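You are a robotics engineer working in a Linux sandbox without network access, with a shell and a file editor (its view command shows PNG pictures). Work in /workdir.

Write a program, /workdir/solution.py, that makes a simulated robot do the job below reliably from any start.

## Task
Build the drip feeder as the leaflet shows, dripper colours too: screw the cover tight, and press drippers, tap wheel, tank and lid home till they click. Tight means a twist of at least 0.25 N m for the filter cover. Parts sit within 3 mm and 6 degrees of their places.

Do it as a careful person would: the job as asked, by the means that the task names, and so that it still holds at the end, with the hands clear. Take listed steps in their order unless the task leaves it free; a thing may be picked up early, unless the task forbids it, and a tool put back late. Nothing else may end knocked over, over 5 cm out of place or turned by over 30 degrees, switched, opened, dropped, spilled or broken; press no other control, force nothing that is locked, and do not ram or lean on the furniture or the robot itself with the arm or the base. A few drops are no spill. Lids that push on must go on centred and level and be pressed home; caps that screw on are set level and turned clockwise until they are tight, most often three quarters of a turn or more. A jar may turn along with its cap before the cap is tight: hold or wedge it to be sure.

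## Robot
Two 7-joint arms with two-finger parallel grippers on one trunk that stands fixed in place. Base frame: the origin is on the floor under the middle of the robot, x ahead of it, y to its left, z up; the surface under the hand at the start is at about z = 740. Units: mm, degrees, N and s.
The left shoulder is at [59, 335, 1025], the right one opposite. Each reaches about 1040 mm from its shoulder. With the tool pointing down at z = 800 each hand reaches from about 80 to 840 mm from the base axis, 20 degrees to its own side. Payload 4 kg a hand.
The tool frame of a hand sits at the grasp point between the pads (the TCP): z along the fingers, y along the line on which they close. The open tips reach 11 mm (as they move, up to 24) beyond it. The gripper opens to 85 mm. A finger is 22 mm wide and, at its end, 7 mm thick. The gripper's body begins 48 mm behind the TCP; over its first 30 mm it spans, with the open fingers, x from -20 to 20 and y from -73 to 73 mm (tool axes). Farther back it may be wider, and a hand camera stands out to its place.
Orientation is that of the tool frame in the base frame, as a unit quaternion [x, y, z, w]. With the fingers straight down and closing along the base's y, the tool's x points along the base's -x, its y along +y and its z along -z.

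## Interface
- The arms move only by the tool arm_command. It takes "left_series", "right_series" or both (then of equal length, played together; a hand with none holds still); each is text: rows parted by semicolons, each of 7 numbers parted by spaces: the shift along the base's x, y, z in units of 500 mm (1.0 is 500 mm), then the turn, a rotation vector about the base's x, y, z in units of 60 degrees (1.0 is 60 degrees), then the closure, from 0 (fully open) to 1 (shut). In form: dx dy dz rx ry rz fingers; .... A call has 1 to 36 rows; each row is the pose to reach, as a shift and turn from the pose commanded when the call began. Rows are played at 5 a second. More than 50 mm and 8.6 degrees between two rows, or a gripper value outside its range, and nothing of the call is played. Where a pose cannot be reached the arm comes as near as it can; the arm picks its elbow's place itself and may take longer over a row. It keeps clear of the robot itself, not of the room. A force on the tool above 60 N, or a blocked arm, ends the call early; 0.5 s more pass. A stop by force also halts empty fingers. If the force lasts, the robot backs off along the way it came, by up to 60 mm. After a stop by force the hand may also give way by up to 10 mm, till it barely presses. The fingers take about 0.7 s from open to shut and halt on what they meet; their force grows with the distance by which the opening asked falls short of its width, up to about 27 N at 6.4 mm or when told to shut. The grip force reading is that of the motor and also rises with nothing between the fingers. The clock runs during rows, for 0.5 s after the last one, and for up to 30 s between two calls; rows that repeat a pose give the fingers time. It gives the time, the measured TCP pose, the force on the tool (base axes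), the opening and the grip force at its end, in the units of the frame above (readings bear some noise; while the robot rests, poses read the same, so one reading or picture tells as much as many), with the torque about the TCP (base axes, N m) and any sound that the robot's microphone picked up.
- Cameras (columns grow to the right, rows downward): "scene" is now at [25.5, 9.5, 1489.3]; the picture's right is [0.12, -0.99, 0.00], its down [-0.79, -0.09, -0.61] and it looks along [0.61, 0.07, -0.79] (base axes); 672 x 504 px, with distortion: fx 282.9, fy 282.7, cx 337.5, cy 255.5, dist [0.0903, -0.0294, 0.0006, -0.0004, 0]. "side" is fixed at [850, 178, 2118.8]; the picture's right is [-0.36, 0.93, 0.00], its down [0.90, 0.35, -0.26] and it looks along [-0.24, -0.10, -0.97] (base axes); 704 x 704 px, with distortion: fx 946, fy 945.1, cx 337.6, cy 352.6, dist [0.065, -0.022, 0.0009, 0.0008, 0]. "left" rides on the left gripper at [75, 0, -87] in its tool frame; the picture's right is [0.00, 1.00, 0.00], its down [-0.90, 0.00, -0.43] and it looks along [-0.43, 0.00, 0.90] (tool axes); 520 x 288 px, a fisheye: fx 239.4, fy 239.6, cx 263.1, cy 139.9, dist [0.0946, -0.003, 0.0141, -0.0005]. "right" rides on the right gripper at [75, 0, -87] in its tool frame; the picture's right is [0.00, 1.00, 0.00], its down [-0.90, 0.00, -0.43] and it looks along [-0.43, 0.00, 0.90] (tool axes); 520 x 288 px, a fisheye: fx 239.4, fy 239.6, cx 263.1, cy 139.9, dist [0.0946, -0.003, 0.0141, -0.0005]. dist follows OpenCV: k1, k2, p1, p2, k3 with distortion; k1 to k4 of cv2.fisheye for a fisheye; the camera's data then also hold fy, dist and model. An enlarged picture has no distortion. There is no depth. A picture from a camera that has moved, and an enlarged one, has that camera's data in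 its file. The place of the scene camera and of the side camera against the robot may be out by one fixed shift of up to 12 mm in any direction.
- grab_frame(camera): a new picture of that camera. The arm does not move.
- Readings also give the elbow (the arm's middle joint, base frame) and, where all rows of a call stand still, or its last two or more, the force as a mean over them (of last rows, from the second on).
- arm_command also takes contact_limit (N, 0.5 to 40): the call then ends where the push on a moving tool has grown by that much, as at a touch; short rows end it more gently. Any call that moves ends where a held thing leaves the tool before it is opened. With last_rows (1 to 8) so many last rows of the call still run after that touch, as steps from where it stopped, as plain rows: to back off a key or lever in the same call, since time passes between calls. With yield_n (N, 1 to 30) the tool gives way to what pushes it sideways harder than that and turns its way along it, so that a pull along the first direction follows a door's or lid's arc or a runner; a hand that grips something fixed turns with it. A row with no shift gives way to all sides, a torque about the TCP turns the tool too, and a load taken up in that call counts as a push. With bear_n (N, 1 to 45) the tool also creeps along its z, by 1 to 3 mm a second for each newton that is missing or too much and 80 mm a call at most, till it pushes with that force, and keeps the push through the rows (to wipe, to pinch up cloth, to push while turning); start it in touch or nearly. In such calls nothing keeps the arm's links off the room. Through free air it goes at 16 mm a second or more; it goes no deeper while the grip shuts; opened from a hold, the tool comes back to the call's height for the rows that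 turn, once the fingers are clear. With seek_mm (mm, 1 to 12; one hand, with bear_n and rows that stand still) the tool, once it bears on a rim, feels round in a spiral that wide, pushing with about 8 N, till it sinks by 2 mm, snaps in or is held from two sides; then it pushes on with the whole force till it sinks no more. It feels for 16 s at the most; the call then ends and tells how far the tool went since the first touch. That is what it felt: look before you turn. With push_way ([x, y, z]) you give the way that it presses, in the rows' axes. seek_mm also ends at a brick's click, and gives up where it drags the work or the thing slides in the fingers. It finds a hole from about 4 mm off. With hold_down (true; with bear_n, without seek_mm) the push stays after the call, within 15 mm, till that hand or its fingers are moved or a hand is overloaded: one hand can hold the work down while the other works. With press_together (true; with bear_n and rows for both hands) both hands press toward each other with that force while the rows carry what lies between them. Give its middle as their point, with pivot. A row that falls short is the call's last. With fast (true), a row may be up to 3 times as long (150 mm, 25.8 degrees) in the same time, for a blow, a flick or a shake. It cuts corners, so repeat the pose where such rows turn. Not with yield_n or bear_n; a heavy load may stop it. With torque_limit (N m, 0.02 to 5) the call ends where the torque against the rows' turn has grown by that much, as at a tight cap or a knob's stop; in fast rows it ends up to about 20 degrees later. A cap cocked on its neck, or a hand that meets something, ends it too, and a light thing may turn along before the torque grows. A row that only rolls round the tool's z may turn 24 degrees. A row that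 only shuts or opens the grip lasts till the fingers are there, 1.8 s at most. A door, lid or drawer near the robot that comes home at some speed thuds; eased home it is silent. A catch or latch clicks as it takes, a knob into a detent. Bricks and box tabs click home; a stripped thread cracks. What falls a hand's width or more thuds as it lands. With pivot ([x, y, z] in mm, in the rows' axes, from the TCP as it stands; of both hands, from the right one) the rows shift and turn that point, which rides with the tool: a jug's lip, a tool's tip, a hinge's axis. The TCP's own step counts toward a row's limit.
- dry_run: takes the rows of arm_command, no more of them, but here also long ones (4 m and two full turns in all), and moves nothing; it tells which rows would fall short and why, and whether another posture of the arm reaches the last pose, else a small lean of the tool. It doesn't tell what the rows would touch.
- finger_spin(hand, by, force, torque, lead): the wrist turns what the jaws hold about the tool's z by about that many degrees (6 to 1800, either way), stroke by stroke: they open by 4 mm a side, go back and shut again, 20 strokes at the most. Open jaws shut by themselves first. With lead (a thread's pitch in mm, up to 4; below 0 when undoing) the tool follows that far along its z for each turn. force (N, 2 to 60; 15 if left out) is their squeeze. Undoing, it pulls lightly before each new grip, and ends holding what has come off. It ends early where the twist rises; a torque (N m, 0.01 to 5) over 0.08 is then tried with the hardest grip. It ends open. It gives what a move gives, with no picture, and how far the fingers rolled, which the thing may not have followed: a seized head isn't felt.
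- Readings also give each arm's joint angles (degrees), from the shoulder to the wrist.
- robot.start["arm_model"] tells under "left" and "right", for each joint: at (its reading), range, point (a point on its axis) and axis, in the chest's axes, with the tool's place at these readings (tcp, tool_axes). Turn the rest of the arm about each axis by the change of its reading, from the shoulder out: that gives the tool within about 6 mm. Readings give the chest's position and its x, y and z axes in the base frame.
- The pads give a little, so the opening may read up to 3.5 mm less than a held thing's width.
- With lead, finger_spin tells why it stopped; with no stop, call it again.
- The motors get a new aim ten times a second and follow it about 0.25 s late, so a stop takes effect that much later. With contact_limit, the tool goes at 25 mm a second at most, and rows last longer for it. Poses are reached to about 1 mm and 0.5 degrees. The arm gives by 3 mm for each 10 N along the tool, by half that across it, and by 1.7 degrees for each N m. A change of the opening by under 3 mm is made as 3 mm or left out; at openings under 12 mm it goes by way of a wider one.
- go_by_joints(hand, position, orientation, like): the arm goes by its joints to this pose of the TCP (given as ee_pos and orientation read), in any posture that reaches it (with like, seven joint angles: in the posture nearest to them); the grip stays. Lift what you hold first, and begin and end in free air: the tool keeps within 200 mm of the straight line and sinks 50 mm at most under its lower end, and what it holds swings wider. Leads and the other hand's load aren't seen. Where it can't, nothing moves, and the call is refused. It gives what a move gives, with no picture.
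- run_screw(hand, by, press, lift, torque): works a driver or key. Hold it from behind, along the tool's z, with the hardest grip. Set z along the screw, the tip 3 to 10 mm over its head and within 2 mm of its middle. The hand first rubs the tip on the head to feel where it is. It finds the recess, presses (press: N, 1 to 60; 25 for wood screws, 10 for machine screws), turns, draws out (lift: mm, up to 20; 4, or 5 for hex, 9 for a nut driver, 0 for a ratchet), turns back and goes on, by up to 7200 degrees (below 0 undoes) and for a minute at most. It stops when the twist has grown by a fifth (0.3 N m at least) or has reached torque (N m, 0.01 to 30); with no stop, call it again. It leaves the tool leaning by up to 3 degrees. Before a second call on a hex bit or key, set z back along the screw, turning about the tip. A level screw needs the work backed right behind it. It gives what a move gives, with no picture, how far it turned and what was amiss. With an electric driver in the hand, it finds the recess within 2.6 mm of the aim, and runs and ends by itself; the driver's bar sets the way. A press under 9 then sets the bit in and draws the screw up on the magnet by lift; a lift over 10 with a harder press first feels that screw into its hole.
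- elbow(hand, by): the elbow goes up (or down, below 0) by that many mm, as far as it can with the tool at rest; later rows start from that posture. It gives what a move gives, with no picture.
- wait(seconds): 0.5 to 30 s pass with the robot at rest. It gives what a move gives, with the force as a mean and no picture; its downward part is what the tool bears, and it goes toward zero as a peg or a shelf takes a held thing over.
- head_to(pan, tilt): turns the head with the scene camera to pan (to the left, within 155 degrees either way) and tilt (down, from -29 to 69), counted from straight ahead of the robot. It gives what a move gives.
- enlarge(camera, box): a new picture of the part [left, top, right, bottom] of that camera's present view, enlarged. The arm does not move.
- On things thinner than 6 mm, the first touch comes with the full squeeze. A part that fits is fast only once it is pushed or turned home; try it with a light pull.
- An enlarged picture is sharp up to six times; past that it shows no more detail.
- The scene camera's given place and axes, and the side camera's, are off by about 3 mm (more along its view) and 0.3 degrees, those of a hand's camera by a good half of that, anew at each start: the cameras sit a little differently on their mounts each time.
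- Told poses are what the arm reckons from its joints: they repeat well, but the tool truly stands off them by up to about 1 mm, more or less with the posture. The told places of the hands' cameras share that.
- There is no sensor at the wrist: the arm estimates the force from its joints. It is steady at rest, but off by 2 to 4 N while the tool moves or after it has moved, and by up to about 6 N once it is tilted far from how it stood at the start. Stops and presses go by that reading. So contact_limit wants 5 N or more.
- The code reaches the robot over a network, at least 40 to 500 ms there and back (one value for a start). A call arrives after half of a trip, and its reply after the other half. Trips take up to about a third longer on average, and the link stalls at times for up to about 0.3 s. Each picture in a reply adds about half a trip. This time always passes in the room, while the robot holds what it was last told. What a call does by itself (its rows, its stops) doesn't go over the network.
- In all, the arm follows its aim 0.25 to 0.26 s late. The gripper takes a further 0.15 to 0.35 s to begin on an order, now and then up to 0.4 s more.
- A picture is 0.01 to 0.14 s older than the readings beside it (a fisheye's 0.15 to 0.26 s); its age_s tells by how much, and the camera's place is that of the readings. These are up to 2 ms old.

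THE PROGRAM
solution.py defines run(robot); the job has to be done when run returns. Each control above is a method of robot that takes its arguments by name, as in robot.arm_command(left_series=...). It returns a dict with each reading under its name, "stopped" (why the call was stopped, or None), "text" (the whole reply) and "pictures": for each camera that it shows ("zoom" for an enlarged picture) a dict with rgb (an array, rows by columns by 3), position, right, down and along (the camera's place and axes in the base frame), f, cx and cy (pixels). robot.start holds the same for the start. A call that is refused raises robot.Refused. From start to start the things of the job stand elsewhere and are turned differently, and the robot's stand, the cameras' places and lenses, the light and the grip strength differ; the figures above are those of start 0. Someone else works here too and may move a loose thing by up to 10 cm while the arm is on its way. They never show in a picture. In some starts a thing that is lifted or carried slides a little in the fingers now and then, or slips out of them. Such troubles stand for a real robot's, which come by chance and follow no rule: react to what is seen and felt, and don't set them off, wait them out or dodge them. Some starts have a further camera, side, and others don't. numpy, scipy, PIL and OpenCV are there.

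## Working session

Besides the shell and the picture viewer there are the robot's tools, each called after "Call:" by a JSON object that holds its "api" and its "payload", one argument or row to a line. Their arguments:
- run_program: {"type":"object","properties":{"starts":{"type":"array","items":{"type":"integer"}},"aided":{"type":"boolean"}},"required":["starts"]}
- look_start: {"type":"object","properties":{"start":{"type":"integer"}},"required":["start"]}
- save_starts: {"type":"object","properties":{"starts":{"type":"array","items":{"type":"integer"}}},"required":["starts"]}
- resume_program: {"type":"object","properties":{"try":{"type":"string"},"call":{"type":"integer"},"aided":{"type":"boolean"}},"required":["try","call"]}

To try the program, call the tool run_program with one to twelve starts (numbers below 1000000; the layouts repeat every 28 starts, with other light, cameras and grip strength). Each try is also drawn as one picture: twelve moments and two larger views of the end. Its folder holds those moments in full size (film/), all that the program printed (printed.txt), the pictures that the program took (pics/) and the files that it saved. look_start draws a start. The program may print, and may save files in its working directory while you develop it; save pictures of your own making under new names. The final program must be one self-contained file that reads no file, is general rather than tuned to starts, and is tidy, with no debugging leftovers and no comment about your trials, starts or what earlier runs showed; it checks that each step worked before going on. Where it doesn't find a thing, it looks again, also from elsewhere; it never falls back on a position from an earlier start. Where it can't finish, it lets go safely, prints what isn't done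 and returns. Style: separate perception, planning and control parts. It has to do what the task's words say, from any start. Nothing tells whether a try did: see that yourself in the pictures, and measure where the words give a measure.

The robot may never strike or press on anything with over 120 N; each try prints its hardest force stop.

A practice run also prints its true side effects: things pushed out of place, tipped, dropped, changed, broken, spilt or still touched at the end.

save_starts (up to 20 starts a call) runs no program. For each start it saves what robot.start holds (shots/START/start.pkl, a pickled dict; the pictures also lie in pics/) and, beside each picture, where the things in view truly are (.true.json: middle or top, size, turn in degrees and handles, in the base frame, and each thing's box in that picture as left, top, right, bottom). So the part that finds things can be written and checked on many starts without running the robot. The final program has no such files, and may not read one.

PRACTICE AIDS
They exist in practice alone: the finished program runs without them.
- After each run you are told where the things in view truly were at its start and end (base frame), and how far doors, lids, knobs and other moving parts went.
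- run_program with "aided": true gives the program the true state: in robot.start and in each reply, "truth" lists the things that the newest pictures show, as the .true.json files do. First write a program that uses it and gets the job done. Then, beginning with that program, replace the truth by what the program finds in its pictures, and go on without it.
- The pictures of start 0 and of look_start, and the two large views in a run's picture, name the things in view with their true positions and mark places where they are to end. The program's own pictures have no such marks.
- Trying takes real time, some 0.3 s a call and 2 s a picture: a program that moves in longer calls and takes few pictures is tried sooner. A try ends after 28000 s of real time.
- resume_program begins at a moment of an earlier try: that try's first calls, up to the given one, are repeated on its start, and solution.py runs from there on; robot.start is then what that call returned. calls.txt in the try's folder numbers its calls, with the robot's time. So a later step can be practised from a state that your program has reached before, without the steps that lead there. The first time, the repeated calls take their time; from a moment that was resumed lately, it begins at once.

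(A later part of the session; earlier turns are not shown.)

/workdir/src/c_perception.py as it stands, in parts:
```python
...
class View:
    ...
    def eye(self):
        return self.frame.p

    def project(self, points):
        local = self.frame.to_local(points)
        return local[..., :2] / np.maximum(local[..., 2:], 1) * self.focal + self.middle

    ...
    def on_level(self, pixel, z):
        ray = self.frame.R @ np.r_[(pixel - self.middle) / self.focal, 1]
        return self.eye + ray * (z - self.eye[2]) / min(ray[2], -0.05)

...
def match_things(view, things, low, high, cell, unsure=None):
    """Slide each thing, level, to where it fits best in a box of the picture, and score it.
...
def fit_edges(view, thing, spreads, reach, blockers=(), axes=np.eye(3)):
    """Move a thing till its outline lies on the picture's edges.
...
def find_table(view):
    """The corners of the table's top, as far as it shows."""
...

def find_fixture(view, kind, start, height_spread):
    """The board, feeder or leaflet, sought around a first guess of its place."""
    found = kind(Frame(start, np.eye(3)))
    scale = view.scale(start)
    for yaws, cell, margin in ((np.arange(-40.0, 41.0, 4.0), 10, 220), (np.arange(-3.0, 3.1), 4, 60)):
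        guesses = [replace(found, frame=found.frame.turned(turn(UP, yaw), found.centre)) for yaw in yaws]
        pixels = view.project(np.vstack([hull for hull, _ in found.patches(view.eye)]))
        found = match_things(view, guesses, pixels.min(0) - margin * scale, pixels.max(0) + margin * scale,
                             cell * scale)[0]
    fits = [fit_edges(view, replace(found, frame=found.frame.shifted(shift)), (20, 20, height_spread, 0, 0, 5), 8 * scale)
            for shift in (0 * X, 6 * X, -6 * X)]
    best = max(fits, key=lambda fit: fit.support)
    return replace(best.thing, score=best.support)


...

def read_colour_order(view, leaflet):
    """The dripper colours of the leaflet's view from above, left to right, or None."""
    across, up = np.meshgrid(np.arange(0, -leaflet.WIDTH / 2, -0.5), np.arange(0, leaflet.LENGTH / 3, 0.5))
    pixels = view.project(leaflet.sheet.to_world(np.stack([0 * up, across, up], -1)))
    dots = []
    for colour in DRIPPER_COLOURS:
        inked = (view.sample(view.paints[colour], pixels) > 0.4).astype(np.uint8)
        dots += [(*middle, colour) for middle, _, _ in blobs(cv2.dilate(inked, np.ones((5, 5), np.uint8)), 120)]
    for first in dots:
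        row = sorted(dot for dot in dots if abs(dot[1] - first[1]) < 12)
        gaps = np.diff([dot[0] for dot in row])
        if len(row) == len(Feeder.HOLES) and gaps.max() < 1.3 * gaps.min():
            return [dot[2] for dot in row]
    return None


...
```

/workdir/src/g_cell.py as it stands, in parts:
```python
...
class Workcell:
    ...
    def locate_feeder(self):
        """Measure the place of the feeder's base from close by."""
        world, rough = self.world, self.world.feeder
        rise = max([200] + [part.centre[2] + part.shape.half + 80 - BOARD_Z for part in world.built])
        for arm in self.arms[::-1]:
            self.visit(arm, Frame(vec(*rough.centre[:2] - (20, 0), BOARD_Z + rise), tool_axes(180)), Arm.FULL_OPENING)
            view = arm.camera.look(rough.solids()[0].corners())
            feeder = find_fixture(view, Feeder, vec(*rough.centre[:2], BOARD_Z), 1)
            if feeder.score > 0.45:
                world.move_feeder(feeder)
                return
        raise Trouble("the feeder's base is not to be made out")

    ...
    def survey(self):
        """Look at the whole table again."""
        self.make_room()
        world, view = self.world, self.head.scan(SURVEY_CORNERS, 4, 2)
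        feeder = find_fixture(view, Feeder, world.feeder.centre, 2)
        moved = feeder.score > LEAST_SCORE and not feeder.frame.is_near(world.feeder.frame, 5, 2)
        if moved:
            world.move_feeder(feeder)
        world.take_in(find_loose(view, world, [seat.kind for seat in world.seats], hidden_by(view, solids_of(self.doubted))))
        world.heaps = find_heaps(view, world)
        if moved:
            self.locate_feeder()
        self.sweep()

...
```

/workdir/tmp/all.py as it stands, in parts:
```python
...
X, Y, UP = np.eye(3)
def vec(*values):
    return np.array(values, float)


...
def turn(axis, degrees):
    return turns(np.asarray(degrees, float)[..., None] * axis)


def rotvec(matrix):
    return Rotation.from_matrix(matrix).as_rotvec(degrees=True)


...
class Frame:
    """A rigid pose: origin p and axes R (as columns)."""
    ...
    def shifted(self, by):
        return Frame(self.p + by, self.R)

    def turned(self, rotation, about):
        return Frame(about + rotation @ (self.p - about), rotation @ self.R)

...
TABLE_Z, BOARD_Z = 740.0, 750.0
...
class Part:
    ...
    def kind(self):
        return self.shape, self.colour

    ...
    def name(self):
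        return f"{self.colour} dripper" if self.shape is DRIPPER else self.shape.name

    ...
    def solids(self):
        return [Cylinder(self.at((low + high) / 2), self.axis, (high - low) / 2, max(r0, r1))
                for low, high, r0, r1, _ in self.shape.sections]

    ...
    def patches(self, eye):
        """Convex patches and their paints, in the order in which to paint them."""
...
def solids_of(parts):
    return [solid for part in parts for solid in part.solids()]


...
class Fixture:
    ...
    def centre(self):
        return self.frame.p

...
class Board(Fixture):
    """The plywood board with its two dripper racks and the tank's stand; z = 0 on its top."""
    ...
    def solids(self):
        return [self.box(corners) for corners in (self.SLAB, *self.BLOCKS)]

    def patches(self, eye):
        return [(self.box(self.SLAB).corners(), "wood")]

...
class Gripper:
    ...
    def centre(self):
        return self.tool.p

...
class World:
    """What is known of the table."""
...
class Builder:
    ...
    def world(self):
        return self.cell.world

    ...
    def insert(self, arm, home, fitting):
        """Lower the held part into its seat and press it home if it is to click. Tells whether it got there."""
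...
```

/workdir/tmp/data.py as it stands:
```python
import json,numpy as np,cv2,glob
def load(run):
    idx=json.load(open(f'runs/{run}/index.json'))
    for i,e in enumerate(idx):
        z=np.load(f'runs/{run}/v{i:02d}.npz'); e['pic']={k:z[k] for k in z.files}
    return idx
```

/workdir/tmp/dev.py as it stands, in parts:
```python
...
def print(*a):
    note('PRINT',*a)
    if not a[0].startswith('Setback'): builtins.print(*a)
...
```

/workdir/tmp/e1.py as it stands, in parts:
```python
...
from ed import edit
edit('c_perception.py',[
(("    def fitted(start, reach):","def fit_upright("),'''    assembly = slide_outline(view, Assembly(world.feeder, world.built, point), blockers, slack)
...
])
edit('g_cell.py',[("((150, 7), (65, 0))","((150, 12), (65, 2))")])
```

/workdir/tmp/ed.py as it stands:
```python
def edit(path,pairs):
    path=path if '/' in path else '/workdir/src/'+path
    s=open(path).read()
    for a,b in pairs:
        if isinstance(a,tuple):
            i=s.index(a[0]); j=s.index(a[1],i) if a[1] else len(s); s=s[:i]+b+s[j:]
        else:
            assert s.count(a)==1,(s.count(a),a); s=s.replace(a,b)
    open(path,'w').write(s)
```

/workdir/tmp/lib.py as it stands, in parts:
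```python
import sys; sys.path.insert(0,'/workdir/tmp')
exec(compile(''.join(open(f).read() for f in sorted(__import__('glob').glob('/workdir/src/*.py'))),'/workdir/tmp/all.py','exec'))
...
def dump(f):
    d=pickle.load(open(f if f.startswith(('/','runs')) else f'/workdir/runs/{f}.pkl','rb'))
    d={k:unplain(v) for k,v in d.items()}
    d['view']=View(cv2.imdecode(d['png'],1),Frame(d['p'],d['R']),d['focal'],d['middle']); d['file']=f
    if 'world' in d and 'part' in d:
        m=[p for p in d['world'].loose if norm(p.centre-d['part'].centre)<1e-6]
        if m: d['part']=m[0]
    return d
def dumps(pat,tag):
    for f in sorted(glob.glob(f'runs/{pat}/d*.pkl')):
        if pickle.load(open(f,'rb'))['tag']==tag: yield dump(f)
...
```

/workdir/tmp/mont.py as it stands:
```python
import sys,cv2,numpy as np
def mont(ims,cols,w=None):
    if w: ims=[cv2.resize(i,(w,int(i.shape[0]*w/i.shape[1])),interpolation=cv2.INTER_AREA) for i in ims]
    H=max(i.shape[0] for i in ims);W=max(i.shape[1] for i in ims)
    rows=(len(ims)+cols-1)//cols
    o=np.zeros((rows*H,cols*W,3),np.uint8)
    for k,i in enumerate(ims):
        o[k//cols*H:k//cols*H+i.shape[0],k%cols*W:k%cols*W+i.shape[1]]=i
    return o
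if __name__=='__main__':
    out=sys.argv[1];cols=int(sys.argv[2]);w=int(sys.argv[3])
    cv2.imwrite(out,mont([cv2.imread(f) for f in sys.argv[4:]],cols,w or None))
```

```bash
cd /workdir && export OMP_NUM_THREADS=1 OPENBLAS_NUM_THREADS=1 && cat > tmp/e.py <<'E'
import sys; sys.path.insert(0,'/workdir/tmp')
from ed import edit
edit('c_perception.py',[(('def find_fixture(view, kind','def read_colour_order'),'''def match_fixture(view, found):
    """The best rough match of a fixture in the neighbourhood of a guess."""
    scale = view.scale(found.centre)
    for yaws, cell, margin in ((np.arange(-40.0, 41.0, 4.0), 10, 220), (np.arange(-3.0, 3.1), 4, 60)):
        guesses = [replace(found, frame=found.frame.turned(turn(UP, yaw), found.centre)) for yaw in yaws]
        pixels = view.project(np.vstack([hull for hull, _ in found.patches(view.eye)]))
        found = match_things(view, guesses, pixels.min(0) - margin * scale, pixels.max(0) + margin * scale,
                             cell * scale)[0]
    return found


def find_fixture(view, kind, places, height_spread):
    """The board, feeder or leaflet, sought around these places."""
    found = max((match_fixture(view, kind(Frame(place, np.eye(3)))) for place in places), key=lambda one: one.score)
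    fits = [fit_edges(view, replace(found, frame=found.frame.shifted(shift)), (20, 20, height_spread, 0, 0, 5),
                      8 * view.scale(found.centre)) for shift in (0 * X, 6 * X, -6 * X, 10 * X, -10 * X)]
    best = max(fits, key=lambda fit: fit.support)
    return replace(best.thing, score=best.support)


def find_fixtures(view):
    """The world of the table, the board, the feeder and the leaflet, from a view of the whole table."""
    def all_over(z):
        return [vec(*table.mean(0) + (x, y), z) for x in (0, 200, -200) for y in (0, -300, 300)]

    table = find_table(view)
    board = find_fixture(view, Board, all_over(BOARD_Z), 15)
    leaflet = find_fixture(view, Leaflet, all_over(board.centre[2] + TABLE_Z - BOARD_Z), 2)
    return World(table, board, find_fixture(view, Feeder, [board.centre], 2), leaflet)


''')])
edit('g_cell.py',[("find_fixture(view, Feeder, vec(*rough.centre[:2], BOARD_Z), 1)","find_fixture(view, Feeder, [vec(*rough.centre[:2], BOARD_Z)], 1)"),
("find_fixture(view, Feeder, world.feeder.centre, 2)","find_fixture(view, Feeder, [world.feeder.centre], 2)")])
E
python3 tmp/e.py; cat > tmp/t30.py <<'E'
from lib import *
import lib
ff=lib.match_fixture
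def f2(view,g):
    r=ff(view,g); print(' ',type(r).__name__[0],round(r.centre[1]),round(r.score*100),end=''); return r
lib.match_fixture=f2
for f in sorted(glob.glob('runs/*/d000.pkl'))[2:]:
    d=dump(f); v=d['view']; t=time.time()
    w=find_fixtures(v); print('\n',f,w.board.centre,round(w.board.score,2),w.leaflet.centre,round(w.leaflet.score,2),d['world'].leaflet.centre,round(time.time()-t,1))
E
python3 tmp/t30.py; grep -n "find_fixture" tmp/sim.py tmp/dev.py
```

```text
  B 61 77  B -53 37  B 181 36  B 60 67  B -16 45  B 179 35  B 59 69  B -24 41  B 262 29  L 37 82  L -6 37  L 171 23  L 38 78  L -7 36  L 143 27  L 30 68  L -43 34  L 144 14  F 58 78
 runs/014_start0/d000.pkl [588.17  60.6  750.36] 0.84 [779.    37.71 741.97] 0.77 [777.61  38.32 742.7 ] 4.3
  B 8 69  B -57 46  B 78 39  B 11 65  B -61 45  B 113 35  B 8 62  B -66 46  B 191 32  L -4 96  L -55 43  L 83 39  L -5 97  L -116 40  L 103 33  L 4 52  L -119 17  L 118 16  F 9 86
 runs/014_start21/d000.pkl [637.83   9.91 749.07] 0.77 [825.59  -5.87 740.07] 0.76 [825.54  -5.86 740.09] 4.0
  B -41 60  B -105 37  B 31 32  B -41 56  B -99 38  B 80 27  B -31 48  B -118 32  B 152 25  L -12 105  L -123 42  L 33 54  L -13 99  L -117 40  L 32 51  L 38 21  L -168 20  L 144 15  F -42 90
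 runs/014_start24/d000.pkl [688.92 -40.31 749.94] 0.82 [880.43 -12.52 741.02] 0.69 [880.52 -12.58 740.98] 3.9
  B 12 59  B -87 29  B 211 26  B 8 53  B -51 32  B 124 27  B 19 46  B -303 16  B 477 15  L -5 100  L -80 42  L 112 48  L -4 104  L -60 41  L 112 44  L 102 21  L -101 18  L 104 19  F 10 87
 runs/016_start14/d000.pkl [639.54  10.37 750.94] 0.82 [835.52  -2.47 742.82] 0.71 [835.52  -2.41 742.81] 3.8
  B 8 69  B -89 37  B 148 31  B 8 63  B -58 43  B 116 34  B 18 57  B -270 18  B 405 15  L -5 97  L -115 41  L 110 39  L -5 95  L -117 39  L 93 36  L -18 19  L -71 17  L 107 16  F 9 86
 runs/016_start21/d000.pkl [637.58   9.77 748.95] 0.77 [825.59  -6.01 740.04] 0.76 [825.53  -6.04 740.07] 3.6
  B -40 60  B -128 32  B 32 34  B -36 55  B -99 37  B 102 26  B -31 47  B -153 25  B 286 16  L -15 104  L -123 42  L 37 54  L -11 101  L -121 40  L 31 52  L 36 21  L -115 20  L 150 15  F -41 88
 runs/016_start24/d000.pkl [688.55 -40.04 750.3 ] 0.83 [880.24 -11.97 741.47] 0.73 [877.32 -11.   742.73] 3.5
  B -91 61  B -157 36  B 109 26  B -95 55  B -184 28  B 27 27  B -88 17  B -363 16  B 65 16  L -160 101  L -199 47  L 12 30  L -159 99  L -177 58  L 9 31  L -152 24  L -223 21  L -5 22  F -88 87
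 runs/016_start5/d000.pkl [636.83 -89.91 751.67] 0.82 [ 810.18 -155.28  742.53] 0.79 [ 811.86 -155.17  741.54] 3.5
tmp/dev.py:73:_hook('find_fixtures',lambda r,t,v: note('fixtures',r.board.score,r.feeder.score,r.leaflet.score,r.table.round().tolist()))
```

```bash
cd /workdir && grep -n "SHIFT" -A9 runs/016_start21/log.txt | sed -n 30,75p | cut -c1-215; echo; grep -n "blue dripper SHIFT" -A8 runs/016_start14/log.txt | cut -c1-215
```

```text
165-  #185 t350 r 4 p [ 580.9 -215.2  836.1] F [ 0.2 -2.  -1.5] Tz 0.15 o 0.0 g 25.8 STOP stopped in row 3 (right hand): the held thing left the tool; the commanded pose is now the measured one stopped in row 3 (rig
166-PRINT Setback: the right arm was stopped in row 3 (right hand): the held thing left the tool; the commanded pose is now the measured one.
167-  #187 t355 r 18 p [ 379.7 -560.3 1000.5] F [ 0.1 -0.8 -1.9] Tz 0.12 o 0.0 g 25.4
--
169:== green dripper SHIFT right c4.3 at [ 584.  -215.7  760.1] ax [ 0.6 -0.8 -0. ] mid [ 0.   0.  30.8] open 35.18 z [ 0.  0. -1.] gz [ 0.  0. -1.] 4.0s
170-  #197 t376 r 13 p [ 584.4 -215.3  860.2] F [-1.1  0.4  0. ] Tz 0.15 o 34.7 g 0.1
171- d42 again green dripper moved [ 3.3  1.3 -0.3] ax [0.52, 0.85, 0.0] s 0.84 err [ 0.3  0.6 -0.2] tilt 90/90
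172-  #199 t379 r 3 p [ 579.9 -217.5  846.7] F [0.6 0.8 0.7] Tz 0.22 o 46.0 g 0.0
173-  #200 t381 r 3 p [ 580.3 -217.8  805.4] F [-0.8 -1.3 -0.9] Tz 0.13 o 46.0 g 0.1
174-  #201 t383 r 7 contact_limit=8 p [ 579.9 -216.5  786.6] F [-1.5 -0.9  1.3] Tz 0.05 o 46.0 g 0.1 STOP stopped in row 6 (right hand): the force on the tool changed by as much as was asked; the commanded pose now 
175-  #202 t384 r 4 p [ 580.2 -218.5  846.3] F [-0.3  0.5 -3.9] Tz 0.04 o 46.0 g 0.0
176-PRINT Setback: the fingers met something on their way to the green dripper.
177-  #204 t388 r 13 p [ 379.9 -559.7  999.5] F [-0.1 -0.9 -1.4] Tz -0.01 o 46.0 g 0.1
178- d43 survey 7/7 9s [74, 87, 75, 54, 64, 81, 77]
179:== green dripper SHIFT left c5.1 at [ 584.  -215.7  760.1] ax [-0.  1. -0.] mid [ 7.  -0.1 29.5] open 31.25 z [ 0.3 -0.2 -0.9] gz [-0.4 -0.1 -0.9] 4.6s
180-  #214 t410 l 21 p [ 560.3 -201.5  855.9] F [ 1.  -0.8  0. ] Tz -0.27 o 31.2 g 0.2
181- d44 again green dripper moved [ 3.3  0.3 -0.2] ax [0.52, 0.85, -0.0] s 0.84 err [ 0.3 -0.4 -0. ] tilt 90/90
182-  #216 t413 l 2 p [ 561.  -199.5  855.8] F [ 0.9 -0.6  0. ] Tz -0.14 o 31.2 g 0.0
183-  #217 t414 l 3 p [ 572.3 -206.7  819. ] F [ 2.3 -0.6  0.6] Tz -0.11 o 31.2 g 0.0
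184-  #218 t417 l 8 contact_limit=8 p [ 581.8 -211.2  792.3] F [ 0.9 -0.3  3. ] Tz -0.24 o 31.2 g 0.2
185-  #219 t418 l 3 p [ 581.3 -211.8  791.6] F [ 1.3 -1.4  2.9] Tz -0.26 o 14.8 g 32.0
186-  #220 t420 l 5 p [ 582.9 -211.6  840.5] F [ 1.6 -0.7  0.1] Tz -0.27 o 14.8 g 31.8
187-  #222 t426 l 23 p [384.7  18.9 796.3] F [ 2.9  0.2 -0.7] Tz -0.39 o 14.8 g 31.5
188-  #223 t428 l 6 contact_limit=6 p [385.9  18.5 774.1] F [ 2.8 -0.9  0.2] Tz -0.57 o 14.8 g 32.1

118:== blue dripper SHIFT right c3.1 at [ 581.5 -171.4  760.2] ax [-0.2  1.  -0. ] mid [-4.   0.1 17.7] open 54.97 z [ 0.  0. -1.] gz [ 0.  0. -1.] 7.3s
119-  #141 t347 r 23 p [ 585.9 -172.8  848.3] F [0.4 0.1 0.2] Tz 0.18 o 55.2 g 0.0
120- d31 again blue dripper moved [-0.  -1.6  0.6] ax [-0.32, -0.95, 0.02] s 0.77 err [ 0.5 -1.9  0.7] tilt 90/89
121-  #143 t352 r 2 p [ 585.8 -172.7  848.4] F [-0.3  0.8 -0.8] Tz 0.21 o 55.2 g 0.2
122-  #144 t353 r 3 p [ 585.2 -173.8  808.6] F [-0.2  0.4 -0.2] Tz 0.11 o 55.2 g 0.0
123-  #145 t356 r 8 contact_limit=8 p [ 585.1 -173.1  785.5] F [0.5 0.6 0.7] Tz 0.02 o 55.2 g 0.5 STOP stopped in row 8 (right hand): the force on the tool changed by as much as was asked; the commanded pose now lie
124-  #146 t358 r 4 p [ 585.5 -174.4  848.7] F [ 0.9 -0.7 -0.4] Tz 0.07 o 55.2 g 0.0
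125-PRINT Setback: the fingers met something on their way to the blue dripper.
126-  #148 t362 r 14 p [ 379.4 -559.6 1000.1] F [ 0.9 -0.4 -1.8] Tz 0.05 o 55.2 g 0.0
--
128:== blue dripper SHIFT right c3.4 at [ 581.6 -171.3  760.2] ax [ 0.2 -1.  -0. ] mid [ 4.  -0.1 17.7] open 54.97 z [ 0.  0. -1.] gz [ 0.  0. -1.] 7.7s
129-  #158 t402 r 17 p [ 585.9 -171.7  847.3] F [ 0.  -0.8  0.5] Tz -0.02 o 55.2 g 0.0
130- d33 again blue dripper moved [-1.   0.1 -0.1] ax [-0.32, -0.95, -0.0] s 0.77 err [-0.4 -0.2  0.1] tilt 90/90
131-  #160 t406 r 2 p [ 584.6 -171.4  848. ] F [-1.3  0.3  0.2] Tz 0.17 o 55.2 g 0.0
132-  #161 t408 r 3 p [ 584.6 -171.   807.3] F [ 0.2  0.1 -0.4] Tz 0.1 o 55.2 g 0.0
133-  #162 t410 r 7 contact_limit=8 p [ 584.3 -171.6  778.2] F [-0.5  0.8 -1.1] Tz 0.08 o 55.2 g 0.1
134-  #163 t412 r 3 p [ 584.3 -171.6  778.2] F [-0.5  0.7 -1.1] Tz 0.08 o 38.9 g 38.5
135-  #164 t414 r 5 p [ 584.8 -171.3  828.4] F [-0.5 -1.1 -1.7] Tz -0.04 o 38.9 g 38.5
136-  #166 t419 r 15 p [438.  -93.1 791.3] F [-0.5 -0.3 -0.2] Tz 0.09 o 38.9 g 38.7
```

```bash
cd /workdir && grep -n "green dripper SHIFT" -A8 runs/016_start21/log.txt | head -9 | cut -c1-250; python3 tmp/mont.py tmp/m.jpg 3 520 runs/016_start21/d040.jpg runs/016_start21/d042.jpg runs/016_start21/d044.jpg runs/016_start14/d031.jpg runs/016_start14/d033.jpg runs/016_start5/d024.jpg; sed -n 123p runs/016_start14/log.txt; sed -n 174p runs/016_start21/log.txt
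```

```text
158:== green dripper SHIFT right c4.5 at [ 583.9 -215.9  760.1] ax [-0.4  0.9 -0. ] mid [ 0.   0.1 18. ] open 53.16 z [ 0.  0. -1.] gz [ 0.  0. -1.] 4.0s
159-  #179 t341 r 17 p [ 584.4 -216.3  847.9] F [-0.7 -2.2  0.2] Tz 0.08 o 53.4 g 0.1
160- d40 again green dripper moved [ 1.3  1.1 -0.1] ax [0.5, 0.87, -0.0] s 0.7 err [-1.8  0.3  0.1] tilt 90/90
161-  #181 t344 r 4 p [ 581.6 -214.9  860.9] F [-0.5  0.1 -2.8] Tz 0.07 o 35.5 g 0.0
162-  #182 t346 r 3 p [ 581.2 -216.   820.6] F [-1.2 -0.1  0.7] Tz 0.05 o 35.5 g 0.2
163-  #183 t348 r 7 contact_limit=8 p [ 581.6 -215.2  791.4] F [ 1.2 -1.1  1.3] Tz 0.02 o 35.5 g 0.0
164-  #184 t349 r 3 p [ 581.9 -215.3  793.3] F [-0.6 -2.1  3.1] Tz -0.01 o 0.0 g 22.8
165-  #185 t350 r 4 p [ 580.9 -215.2  836.1] F [ 0.2 -2.  -1.5] Tz 0.15 o 0.0 g 25.8 STOP stopped in row 3 (right hand): the held thing left the tool; the commanded pose is now the measured one stopped in row 3 (right hand): the held thing left the t
166-PRINT Setback: the right arm was stopped in row 3 (right hand): the held thing left the tool; the commanded pose is now the measured one.
  #145 t356 r 8 contact_limit=8 p [ 585.1 -173.1  785.5] F [0.5 0.6 0.7] Tz 0.02 o 55.2 g 0.5 STOP stopped in row 8 (right hand): the force on the tool changed by as much as was asked; the commanded pose now lies on the row's line, as far along as the tool got stopped in row 8 (right hand): the force on the tool changed by as much as was asked; the commanded pose now lies on the row's line, as far along as the tool got
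  #201 t383 r 7 contact_limit=8 p [ 579.9 -216.5  786.6] F [-1.5 -0.9  1.3] Tz 0.05 o 46.0 g 0.1 STOP stopped in row 6 (right hand): the force on the tool changed by as much as was asked; the commanded pose now lies on the row's line, as far along as the tool got stopped in row 6 (right hand): the force on the tool changed by as much as was asked; the commanded pose now lies on the row's line, as far along as the tool got
```

View /workdir/tmp/m.jpg

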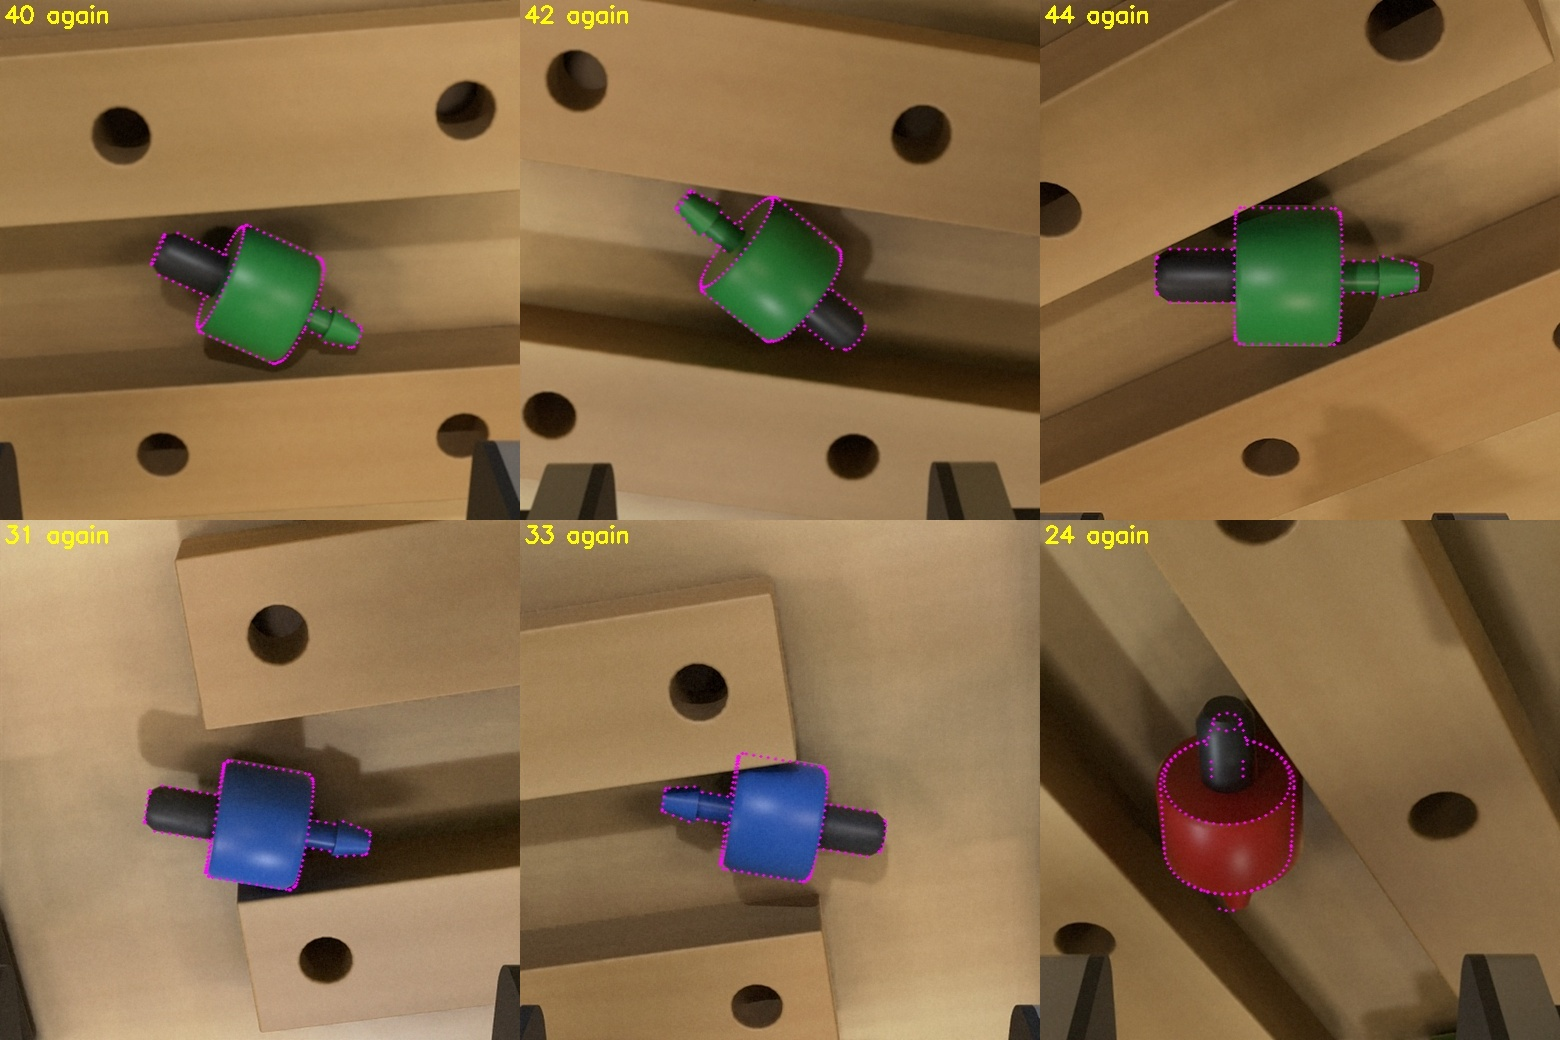

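```bash
cd /workdir && export OMP_NUM_THREADS=1 OPENBLAS_NUM_THREADS=1 && cat > tmp/t32.py <<'E'
from lib import *
import lib
TRUE={0:(590,60),4:(590,10),14:(640,10),21:(640,10),24:(690,-40),5:(640,-90)}
def fit_board(view, board, blockers):
    fit = fit_edges(view, board, (2, 2, 0.1, 0, 0, 0), 3.5 * view.scale(view.on_level(view.size / 2, BOARD_Z)), blockers)
    return fit
ims=[]
for run in ('014_start0','016_start14','016_start21','016_start24','016_start5'):
    s=int(run.split('start')[1])
    for d in dumps(run,'again'):
        w=d['world']; b=w.board
        if s==5: b=Board(Frame(vec(638,-88,750),np.eye(3)))
        f=fit_board(d['view'],b,d['gripper'].solids()+solids_of(w.loose+w.built+[d['part']])+w.feeder.solids())
        if f.hit>5 and (s!=5 or d['file'][-7:-4]<'034'):
            print(d['file'][5:-4],d['part'].name[:10],'was',b.centre[:2]-TRUE[s],round(rotvec(b.frame.R)[2],2),'now',f.thing.centre[:2]-TRUE[s],round(f.hit),round(f.support,2))
E
python3 tmp/t32.py
```

```text
014_start0/d018 red drippe was [-1.83  0.6 ] 0.3 now [-2.38  0.51] 142 0.65
014_start0/d034 blue dripp was [-1.83  0.6 ] 0.3 now [-2.2   1.02] 446 0.73
014_start0/d041 tap wheel was [-1.83  0.6 ] 0.3 now [-1.37  0.35] 135 0.71
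014_start0/d046 filter scr was [-1.83  0.6 ] 0.3 now [-0.35  0.61] 210 0.71
016_start14/d017 red drippe was [-0.45  0.37] -0.0 now [ 1.73 -2.21] 210 0.85
016_start14/d024 blue dripp was [-0.45  0.37] -0.0 now [-0.16 -2.03] 431 0.6
016_start14/d031 blue dripp was [-0.45  0.37] -0.0 now [ 0.78 -1.5 ] 236 0.69
016_start14/d033 blue dripp was [-0.45  0.37] -0.0 now [-0.12  0.43] 381 0.81
016_start14/d042 green drip was [-0.45  0.37] -0.0 now [ 1.14 -0.83] 384 0.73
016_start14/d074 orange sea was [-0.45  0.37] -0.0 now [-4.03  0.37] 128 0.77
016_start14/d091 orange sea was [-0.45  0.37] -0.0 now [-3.27  0.37] 146 0.49
016_start14/d105 filter cov was [-0.45  0.37] -0.0 now [ 1.36 -1.  ] 168 0.79
016_start14/d127 feed tank was [-0.45  0.37] -0.0 now [-0.29  0.22] 142 0.27
016_start14/d129 feed tank was [-0.45  0.37] -0.0 now [-0.76  0.46] 46 0.31
016_start21/d008 blue dripp was [-2.43 -0.23] 0.05 now [-2.91 -0.84] 267 0.81
016_start21/d015 green drip was [-2.43 -0.23] 0.05 now [-4.61 -0.23] 151 0.52
016_start21/d022 blue dripp was [-2.43 -0.23] 0.05 now [0.63 2.57] 93 0.77
016_start21/d031 red drippe was [-2.43 -0.23] 0.05 now [ 0.37 -0.36] 335 0.63
016_start21/d040 green drip was [-2.43 -0.23] 0.05 now [-1.83  0.16] 432 0.63
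016_start21/d042 green drip was [-2.43 -0.23] 0.05 now [0.89 0.69] 339 0.77
016_start21/d044 green drip was [-2.43 -0.23] 0.05 now [0.22 0.2 ] 302 0.93
016_start21/d060 filter scr was [-2.43 -0.23] 0.05 now [-1.86 -1.48] 169 0.56
016_start21/d084 filter cov was [-2.43 -0.23] 0.05 now [-2.43  0.7 ] 189 0.85
016_start21/d101 feed tank was [-2.43 -0.23] 0.05 now [-1.13 -0.7 ] 586 0.65
016_start21/d108 tank lid was [-2.43 -0.23] 0.05 now [-0.37  1.91] 147 0.69
016_start24/d001 blue dripp was [-1.45 -0.04] -0.14 now [-2.85 -0.9 ] 380 0.78
016_start24/d002 blue dripp was [-1.45 -0.04] -0.14 now [0.29 1.27] 150 0.96
016_start24/d016 green drip was [-1.45 -0.04] -0.14 now [ 0.1  -0.05] 103 0.37
016_start24/d030 blue dripp was [-1.45 -0.04] -0.14 now [ 1.65 -0.57] 369 0.76
016_start24/d127 feed tank was [-1.45 -0.04] -0.14 now [-0.72 -0.05] 459 0.65
016_start24/d129 feed tank was [-1.45 -0.04] -0.14 now [-1.62 -1.29] 938 0.62
016_start24/d132 feed tank was [-1.45 -0.04] -0.14 now [-1.31 -0.58] 656 0.44
016_start24/d133 feed tank was [-1.45 -0.04] -0.14 now [-1.86 -0.04] 428 0.49
016_start24/d134 feed tank was [-1.45 -0.04] -0.14 now [-1.47 -0.04] 452 0.53
016_start24/d139 feed tank was [-1.45 -0.04] -0.14 now [-0.45 -1.37] 847 0.48
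016_start24/d141 feed tank was [-1.45 -0.04] -0.14 now [-3.06 -0.12] 660 0.36
016_start5/d001 green drip was [-2.  2.] 0.0 now [-0.49  2.  ] 78 0.44
016_start5/d015 blue dripp was [-2.  2.] 0.0 now [-0.42  2.  ] 93 0.47
016_start5/d022 green drip was [-2.  2.] 0.0 now [-0.84  1.48] 246 0.38
016_start5/d023 green drip was [-2.  2.] 0.0 now [ 0.58 -1.64] 364 0.56
016_start5/d024 red drippe was [-2.  2.] 0.0 now [1.62 0.8 ] 34 0.89
016_start5/d026 green drip was [-2.  2.] 0.0 now [1.18 1.16] 89 0.99
016_start5/d028 green drip was [-2.  2.] 0.0 now [0.23 1.51] 115 0.95
016_start5/d029 green drip was [-2.  2.] 0.0 now [-1.36  0.46] 325 0.8
016_start5/d031 green drip was [-2.  2.] 0.0 now [0.98 0.85] 359 0.57
016_start5/d032 green drip was [-2.  2.] 0.0 now [-2.16 -1.27] 256 0.59
016_start5/d033 green drip was [-2.  2.] 0.0 now [0.91 1.04] 311 0.77
```

```bash
cd /workdir && grep -n "fingers missed" -B10 -A8 runs/016_start14/log.txt | cut -c1-200; grep -n "orange seal fit" runs/016_start14/log.txt | head -1; awk '/== orange seal/{f=1} /== filter cover/{f=0} f' runs/016_start14/log.txt | cut -c1-190
```

```text
35-  #51 t123 r 3 p [550.1 116.7 805. ] F [0.2 0.8 0.6] Tz 0.17 o 26.0 g 0.0
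36-  #52 t126 r 6 p [493.9 138.5 805.5] F [-0.1  1.   0. ] Tz 0.13 o 26.0 g 0.1
37-== green dripper fit right c4.8 at [463.  -80.3 750.1] ax [ 0.9 -0.  -0.4] mid [-7.  -0.  22.3] open 36.5 z [-0.4  0.  -0.9] gz [ 0.9 -0.  -0.4] 3.0s
38-  #54 t133 r 16 p [506.1 -86.2 833. ] F [0.4 1.  0.8] Tz 0.19 o 36.1 g 0.0
39- d8 again green dripper moved [ 0.6 -1.9 -0. ] ax [0.99, -0.11, -0.0] s 0.8 err [ 0.6 -1.2  0.1] tilt 90/90
40-  #56 t136 r 2 p [506.1 -87.  831.7] F [1.7 0.3 0.9] Tz 0.1 o 36.1 g 0.1
41-  #57 t138 r 3 p [489.8 -84.6 795.3] F [ 0.2 -1.6  0.4] Tz 0.01 o 36.1 g 0.0
42-  #58 t140 r 7 contact_limit=8 p [479.3 -84.  768.2] F [ 1.3 -0.7  0. ] Tz 0.12 o 36.1 g 0.1
43-  #59 t142 r 3 p [479.4 -84.  768.2] F [ 1.3 -0.7  0. ] Tz 0.12 o 0.0 g 29.8
44-  #60 t144 r 4 p [506.1 -87.  833.1] F [-0.2 -0.4  0.5] Tz 0.02 o 0.0 g 30.2
45:PRINT Setback: the fingers missed the green dripper.
46-  #62 t148 r 15 p [ 379.8 -560.2  999.3] F [ 0.7 -1.4 -0.5] Tz 0.11 o 0.0 g 29.5
47- d9 survey 11/11 23s [75, 69, 82, 77, 79, 89, 71, 69, 64, 77, 60]
48-== green dripper fit right c5.1 at [408.2 -63.5 750.1] ax [ 0.9  0.  -0.4] mid [-7.   0.  22.3] open 36.5 z [-0.4  0.1 -0.9] gz [ 0.5  0.8 -0.4] 3.1s
49-  #72 t186 r 15 p [449.7 -70.1 832.4] F [ 0.8 -1.5 -0.6] Tz 0.03 o 36.7 g 0.1
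50- d10 again green dripper moved [ 0.7 -2.1 -0.1] ax [0.99, -0.17, -0.0] s 0.8 err [ 1.  -1.7 -0.9] tilt 90/90
51-  #74 t188 r 2 p [451.1 -73.9 832. ] F [ 1.3  0.1 -0.7] Tz 0.08 o 36.7 g 0.0
52-  #75 t190 r 3 p [435.7 -70.3 795.1] F [-0.3 -0.8  1.2] Tz -0.08 o 36.7 g 0.0
53-  #76 t192 r 7 contact_limit=8 p [423.9 -68.2 768.7] F [ 0.9 -2.   1.9] Tz -0.07 o 36.7 g 0.1
257:== orange seal fit right c3.4 at [782.6  41.3 748.5] ax [ 0.5 -0.  -0.8] mid [-8.4 -0.  21.7] open 48.0 z [ 0.3  0.1 -0.9] gz [ 0.3 -0.4 -0.8] 0.7s
== orange seal fit right c3.4 at [782.6  41.3 748.5] ax [ 0.5 -0.  -0.8] mid [-8.4 -0.  21.7] open 48.0 z [ 0.3  0.1 -0.9] gz [ 0.3 -0.4 -0.8] 0.7s
  #294 t677 l 16 p [ 380.   559.9 1000. ] F [-1.3 -0.8  0.4] Tz 0.06 o 36.4 g 0.1
  #296 t682 r 19 p [761.2  34.2 838.3] F [-0.6 -0.5 -0.6] Tz 0.06 o 47.6 g 0.0
 d72 again orange seal moved [-1.7 -3.7  6.2] ax [-0.13, 0.0, -0.99] s 0.62 err [ 2.9 -1.3  6.7] tilt 15/172
== orange seal SHIFT right c10.8 at [780.9  37.7 754.7] ax [0.5 0.  0.9] mid [ 4.  -0.  20.5] open 47.96 z [ 0.3  0.1 -0.9] gz [-0.2  0.9 -0.5] 11.8s
  #299 t701 r 23 p [755.2  34.  840.7] F [-0.6 -2.  -0.1] Tz 0.18 o 47.6 g 0.0
  #301 t704 r 5 p [754.3  32.2 841. ] F [ 0.8  0.5 -0.6] Tz 0.14 o 47.6 g 0.1
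 d73 again orange seal moved [-9.9  0.3  0.6] ax [0.25, -0.0, 0.97] s 0.51 err [-7.  -1.   7.4] tilt 15/14
  #303 t707 r 2 p [746.4  34.6 843.2] F [-0.5 -0.4  0.3] Tz 0.09 o 47.6 g 0.1
  #304 t709 r 3 p [760.8  35.6 805. ] F [ 0.8 -0.1 -0.7] Tz 0.01 o 47.6 g 0.1
  #305 t711 r 7 contact_limit=8 p [770.7  37.8 777.3] F [-0.4  0.6  0.5] Tz -0.12 o 47.6 g 0.2
  #306 t713 r 3 p [770.4  38.2 777.2] F [-1.3  0.4  0.5] Tz -0.09 o 28.0 g 3.4
  #307 t715 r 5 p [770.   38.6 826.5] F [1.9 0.2 1.9] Tz 0.03 o 28.0 g 3.0
  #309 t724 r 33 p [ 445.2 -101.2  791.7] F [0.4 0.9 0.4] Tz 0.15 o 28.0 g 3.5
  #310 t726 r 6 contact_limit=6 p [ 445.8 -100.9  772.1] F [0.8 0.7 5.7] Tz 0.01 o 28.0 g 3.5
  #311 t728 r 3 p [ 445.6 -100.6  772. ] F [0.4 1.4 0.1] Tz -0.01 o 43.7 g 0.0
  #312 t730 r 7 p [418.2 -78.  818.4] F [-0.2  0.4  0.7] Tz 0.12 o 43.7 g 0.1
 d74 again orange seal moved [ 7.6 -5.2 -4.7] ax [-0.0, 0.0, 1.0] s 0.65 err [0.3 0.6 0.6] tilt 0/0
== orange seal fit right c2.4 at [ 458.3 -110.4  746.6] ax [ 0. -0. -1.] mid [-0.   0.  24.1] open 48.0 z [ 0. -0. -1.] gz [ 0.  0. -1.] 5.9s
  #315 t741 r 11 p [ 458.2 -110.6  839.5] F [-2.7 -1.8 -0.9] Tz 0.17 o 47.6 g 0.0
 d75 again orange seal moved [ 1.3 -0.   0.6] ax [-0.0, 0.0, 1.0] s 0.61 err [1.6 0.5 1.2] tilt 0/0
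  #317 t744 r 2 p [ 459.7 -110.2  841.7] F [-1.6 -0.8  0.1] Tz 0.07 o 47.6 g 0.0
  #318 t746 r 3 p [ 459.3 -110.9  801.2] F [-0.6  1.4  0.1] Tz 0.11 o 47.6 g 0.1
  #319 t748 r 7 contact_limit=8 p [ 459.6 -110.1  771. ] F [-0.4  0.2 -0.8] Tz 0.15 o 47.6 g 0.2
  #320 t750 r 3 p [ 459.7 -110.1  771.5] F [-0.3 -0.7 -0.7] Tz 0.18 o 28.8 g 7.7
  #321 t752 r 5 p [ 460.1 -110.1  821.6] F [-0.9  0.6  1. ] Tz 0.05 o 28.8 g 6.8
  #323 t757 r 19 p [638.6  53.4 868.4] F [-1.6 -0.2 -0.1] Tz 0.18 o 28.8 g 6.7
 d76 held slid [ 1.9  0.7 -2.5] swung [-0.6  0.3  0. ] s 0.61 err [-0.5  2.3  2.6] tilt 1/1
 d77 mate (array([1.6, 0.8, 1.1]), -0.1) hit 1784 sup 0.76
 d78 mate (array([-0. , -0.4, -1.3]), 0.0) hit 443 sup 0.68
 d79 upright filter screen [-0.1  0.1  0.1] hit 91 sup 0.57 err [ 0.7  0.1 -1.5] tilt 0/0
  #328 t764 r 4 p [640.1  51.5 851.2] F [ 0.2  0.2 -0.7] Tz 0.08 o 28.8 g 6.8
 d80 held slid [-0.3  0.3 -0.5] swung [-0.2  0.   0. ] s 0.62 err [-0.8  2.9  2.9] tilt 1/0
 d81 mate (array([0. , 0.4, 1.5]), -0.0) hit 1650 sup 0.75
 d82 mate (array([ 0. , -0.4, -0.5]), 0.0) hit 408 sup 0.71
 d83 upright filter screen [-0.3  0.1  0.1] hit 78 sup 0.59 err [ 0.5  0.1 -0.6] tilt 0/0
  #333 t770 r 2 p [640.4  51.4 852.9] F [ 0.5 -0.2  0. ] Tz 0.07 o 28.8 g 7.0
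  #334 t772 r 7 contact_limit=6 p [640.8  52.9 847.2] F [0.6 2.1 1.5] Tz 0.12 o 28.3 g 7.2 STOP stopped in row 6 (right hand): the force on the tool changed by as much as was asked; the comm
 inserted False [0.4 1.2 7.2]
  #335 t773 r 4 p [640.   51.5 867. ] F [ 0.2 -0.9 -0.2] Tz 0.05 o 28.3 g 7.0
 d84 held slid [ 0.3 -0.2 -1.2] swung [ -0.8 -13.5   0.2] s 0.48 err [-1.2  3.1  4.8] tilt 12/14
 d85 mate (array([0. , 0.3, 0.7]), 0.0) hit 1757 sup 0.76
 d86 mate (array([-0.1, -0.4, -1.2]), -0.1) hit 409 sup 0.67
 d87 upright filter screen [0.1 0.3 0.2] hit 104 sup 0.62 err [ 0.8  0.2 -1. ] tilt 0/0
PRINT Setback: the orange seal has slid too far in the fingers.
  #340 t780 r wait seconds=1 p [640.2  51.2 866.9] F [ 0.2 -0.7 -0.1] Tz 0.04 o 28.3 g 6.9
 d88 held slid [ 0.4  0.  -0.2] swung [-0.2 -0.1 -0. ] s 0.48 err [-1.2  3.1  4.9] tilt 12/14
  #343 t787 r 22 p [441.4 -74.  789.6] F [-0.1  0.   1.7] Tz 0.12 o 28.3 g 7.4
  #344 t790 r 6 contact_limit=6 p [441.1 -73.5 770.8] F [-1.5  0.3  1.7] Tz 0.14 o 28.3 g 6.8 STOP stopped in row 6 (right hand): the force on the tool changed by as much as was asked; the c
  #345 t792 r 3 p [441.1 -73.5 770.8] F [-1.3  0.4  1. ] Tz 0.13 o 44.5 g 0.1
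  #346 t794 r 7 p [453.3 -69.7 829.6] F [-0.3  0.2 -0.3] Tz -0.06 o 44.5 g 0.0
 d89 again orange seal moved [ 1.9  0.5 -4.2] ax [-0.0, -0.0, 1.0] s 0.62 err [-0.2 -0.3  1.5] tilt 0/0
  #349 t801 r 22 p [ 379.1 -559.2 1000. ] F [ 0.5  0.  -1.4] Tz 0.06 o 44.5 g 0.0
 d90 survey 4/4 16s [87, 60, 62, 77]
== orange seal fit right c3.0 at [436.8 -73.7 750.6] ax [ 0. -0. -1.] mid [-0.  -0.  24.1] open 48.0 z [ 0.5 -0.1 -0.9] gz [ 0.  0. -1.] 2.0s
  #359 t831 r 19 p [389.7 -61.3 830.5] F [-0.4  2.2 -1.2] Tz -0.04 o 48.4 g 0.1
 d91 again orange seal moved [ 0.1 -0.2 -3.6] ax [-0.0, 0.0, 1.0] s 0.69 err [-0.1  0.1  1. ] tilt 0/0
== orange seal fit right c2.5 at [436.9 -73.9 747. ] ax [ 0.  0. -1.] mid [-0.   0.  24.1] open 48.0 z [ 0. -0. -1.] gz [ 0.  0. -1.] 2.3s
  #362 t838 r 11 p [436.3 -74.  841. ] F [-0.2 -0.8 -0.3] Tz 0.02 o 48.4 g 0.0
 d92 again orange seal moved [1.4 0.1 0.4] ax [-0.0, 0.0, 1.0] s 0.64 err [1.3 0.2 1.3] tilt 0/0
  #364 t842 r 2 p [438.6 -73.7 841.2] F [-0.1 -0.2 -1.1] Tz 0.01 o 48.4 g 0.1
  #365 t843 r 3 p [437.8 -73.8 801.6] F [-0.2  0.4  0.6] Tz 0.09 o 48.4 g 0.1
  #366 t846 r 8 contact_limit=8 p [438.8 -73.9 771.5] F [-0.5 -1.9 -0.3] Tz 0.02 o 48.4 g 0.0
  #367 t848 r 3 p [438.7 -74.1 771.8] F [-0.8 -1.  -0.4] Tz 0.02 o 36.7 g 1.4
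  #368 t850 r 5 p [438.6 -73.3 821.6] F [ 0.3 -0.8 -1.4] Tz 0.01 o 28.8 g 9.3
  #370 t855 r 19 p [640.6  52.7 869.1] F [-0.1  0.2 -0.6] Tz 0.1 o 28.8 g 9.3
 d93 held slid [ 1.   0.6 -0.4] swung [-0.2 -0.6  0. ] s 0.68 err [-0.5  1.1  1.1] tilt 0/1
 d94 mate (array([-0.5,  0.2,  1.3]), 0.0) hit 1325 sup 0.72
 d95 mate (array([-0.9,  0.2,  0.4]), 0.5) hit 309 sup 0.71
 d96 upright filter screen [0.5 0.3 0.1] hit 113 sup 0.72 err [-0.2  0.7  0.6] tilt 0/0
  #375 t861 r 3 p [641.1  52.5 855.5] F [-0.2 -1.1 -0.9] Tz 0.11 o 28.8 g 9.0
 d97 held slid [ 0.1  0.  -0.8] swung [-0.   0.1 -0. ] s 0.69 err [-1.2  0.8  1.3] tilt 0/0
 d98 mate (array([ 0.7, -0.2, -0.2]), -0.5) hit 1203 sup 0.73
 d99 mate (array([-0.8,  0.2, -0.1]), 0.5) hit 284 sup 0.72
 d100 upright filter screen [0.4 0.3 0.1] hit 94 sup 0.7 err [-0.4  0.6  0.3] tilt 0/0
  #380 t866 r 2 p [641.1  52.5 854.9] F [-0.8 -0.5 -0.3] Tz 0.12 o 28.8 g 9.2
  #381 t868 r 7 contact_limit=6 p [640.6  53.  844.7] F [-1.8 -1.4  4.3] Tz 0.08 o 28.8 g 9.8
 inserted True [-0.4  0.7  1.9]
  #382 t870 r 3 p [640.6  52.8 844.6] F [-0.8 -0.9 -0.2] Tz 0.08 o 38.1 g 0.0
  #383 t873 r 7 p [641.5  53.1 901.5] F [-0.6 -0.6 -0.8] Tz 0.12 o 38.1 g 0.0
  #385 t876 r 7 p [611.7  76.5 903.8] F [-0.7 -0.7  0.2] Tz 0.14 o 38.1 g 0.0
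 d101 mate (array([ 1.3, -0. , -0.6]), -0.3) hit 1915 sup 0.74
 d102 mate (array([-0.5, -0. ,  0.1]), 0.5) hit 306 sup 0.71
 d103 seated orange seal [ 0.3 -0.1  1.2] lean 0.51 err [-0.2  1.   1.2] tilt 0/1
 d104 upright orange seal [ 0.8 -0.5  0.6] hit 167 sup 0.89 err [0.3 0.7 0.7] tilt 0/0
```

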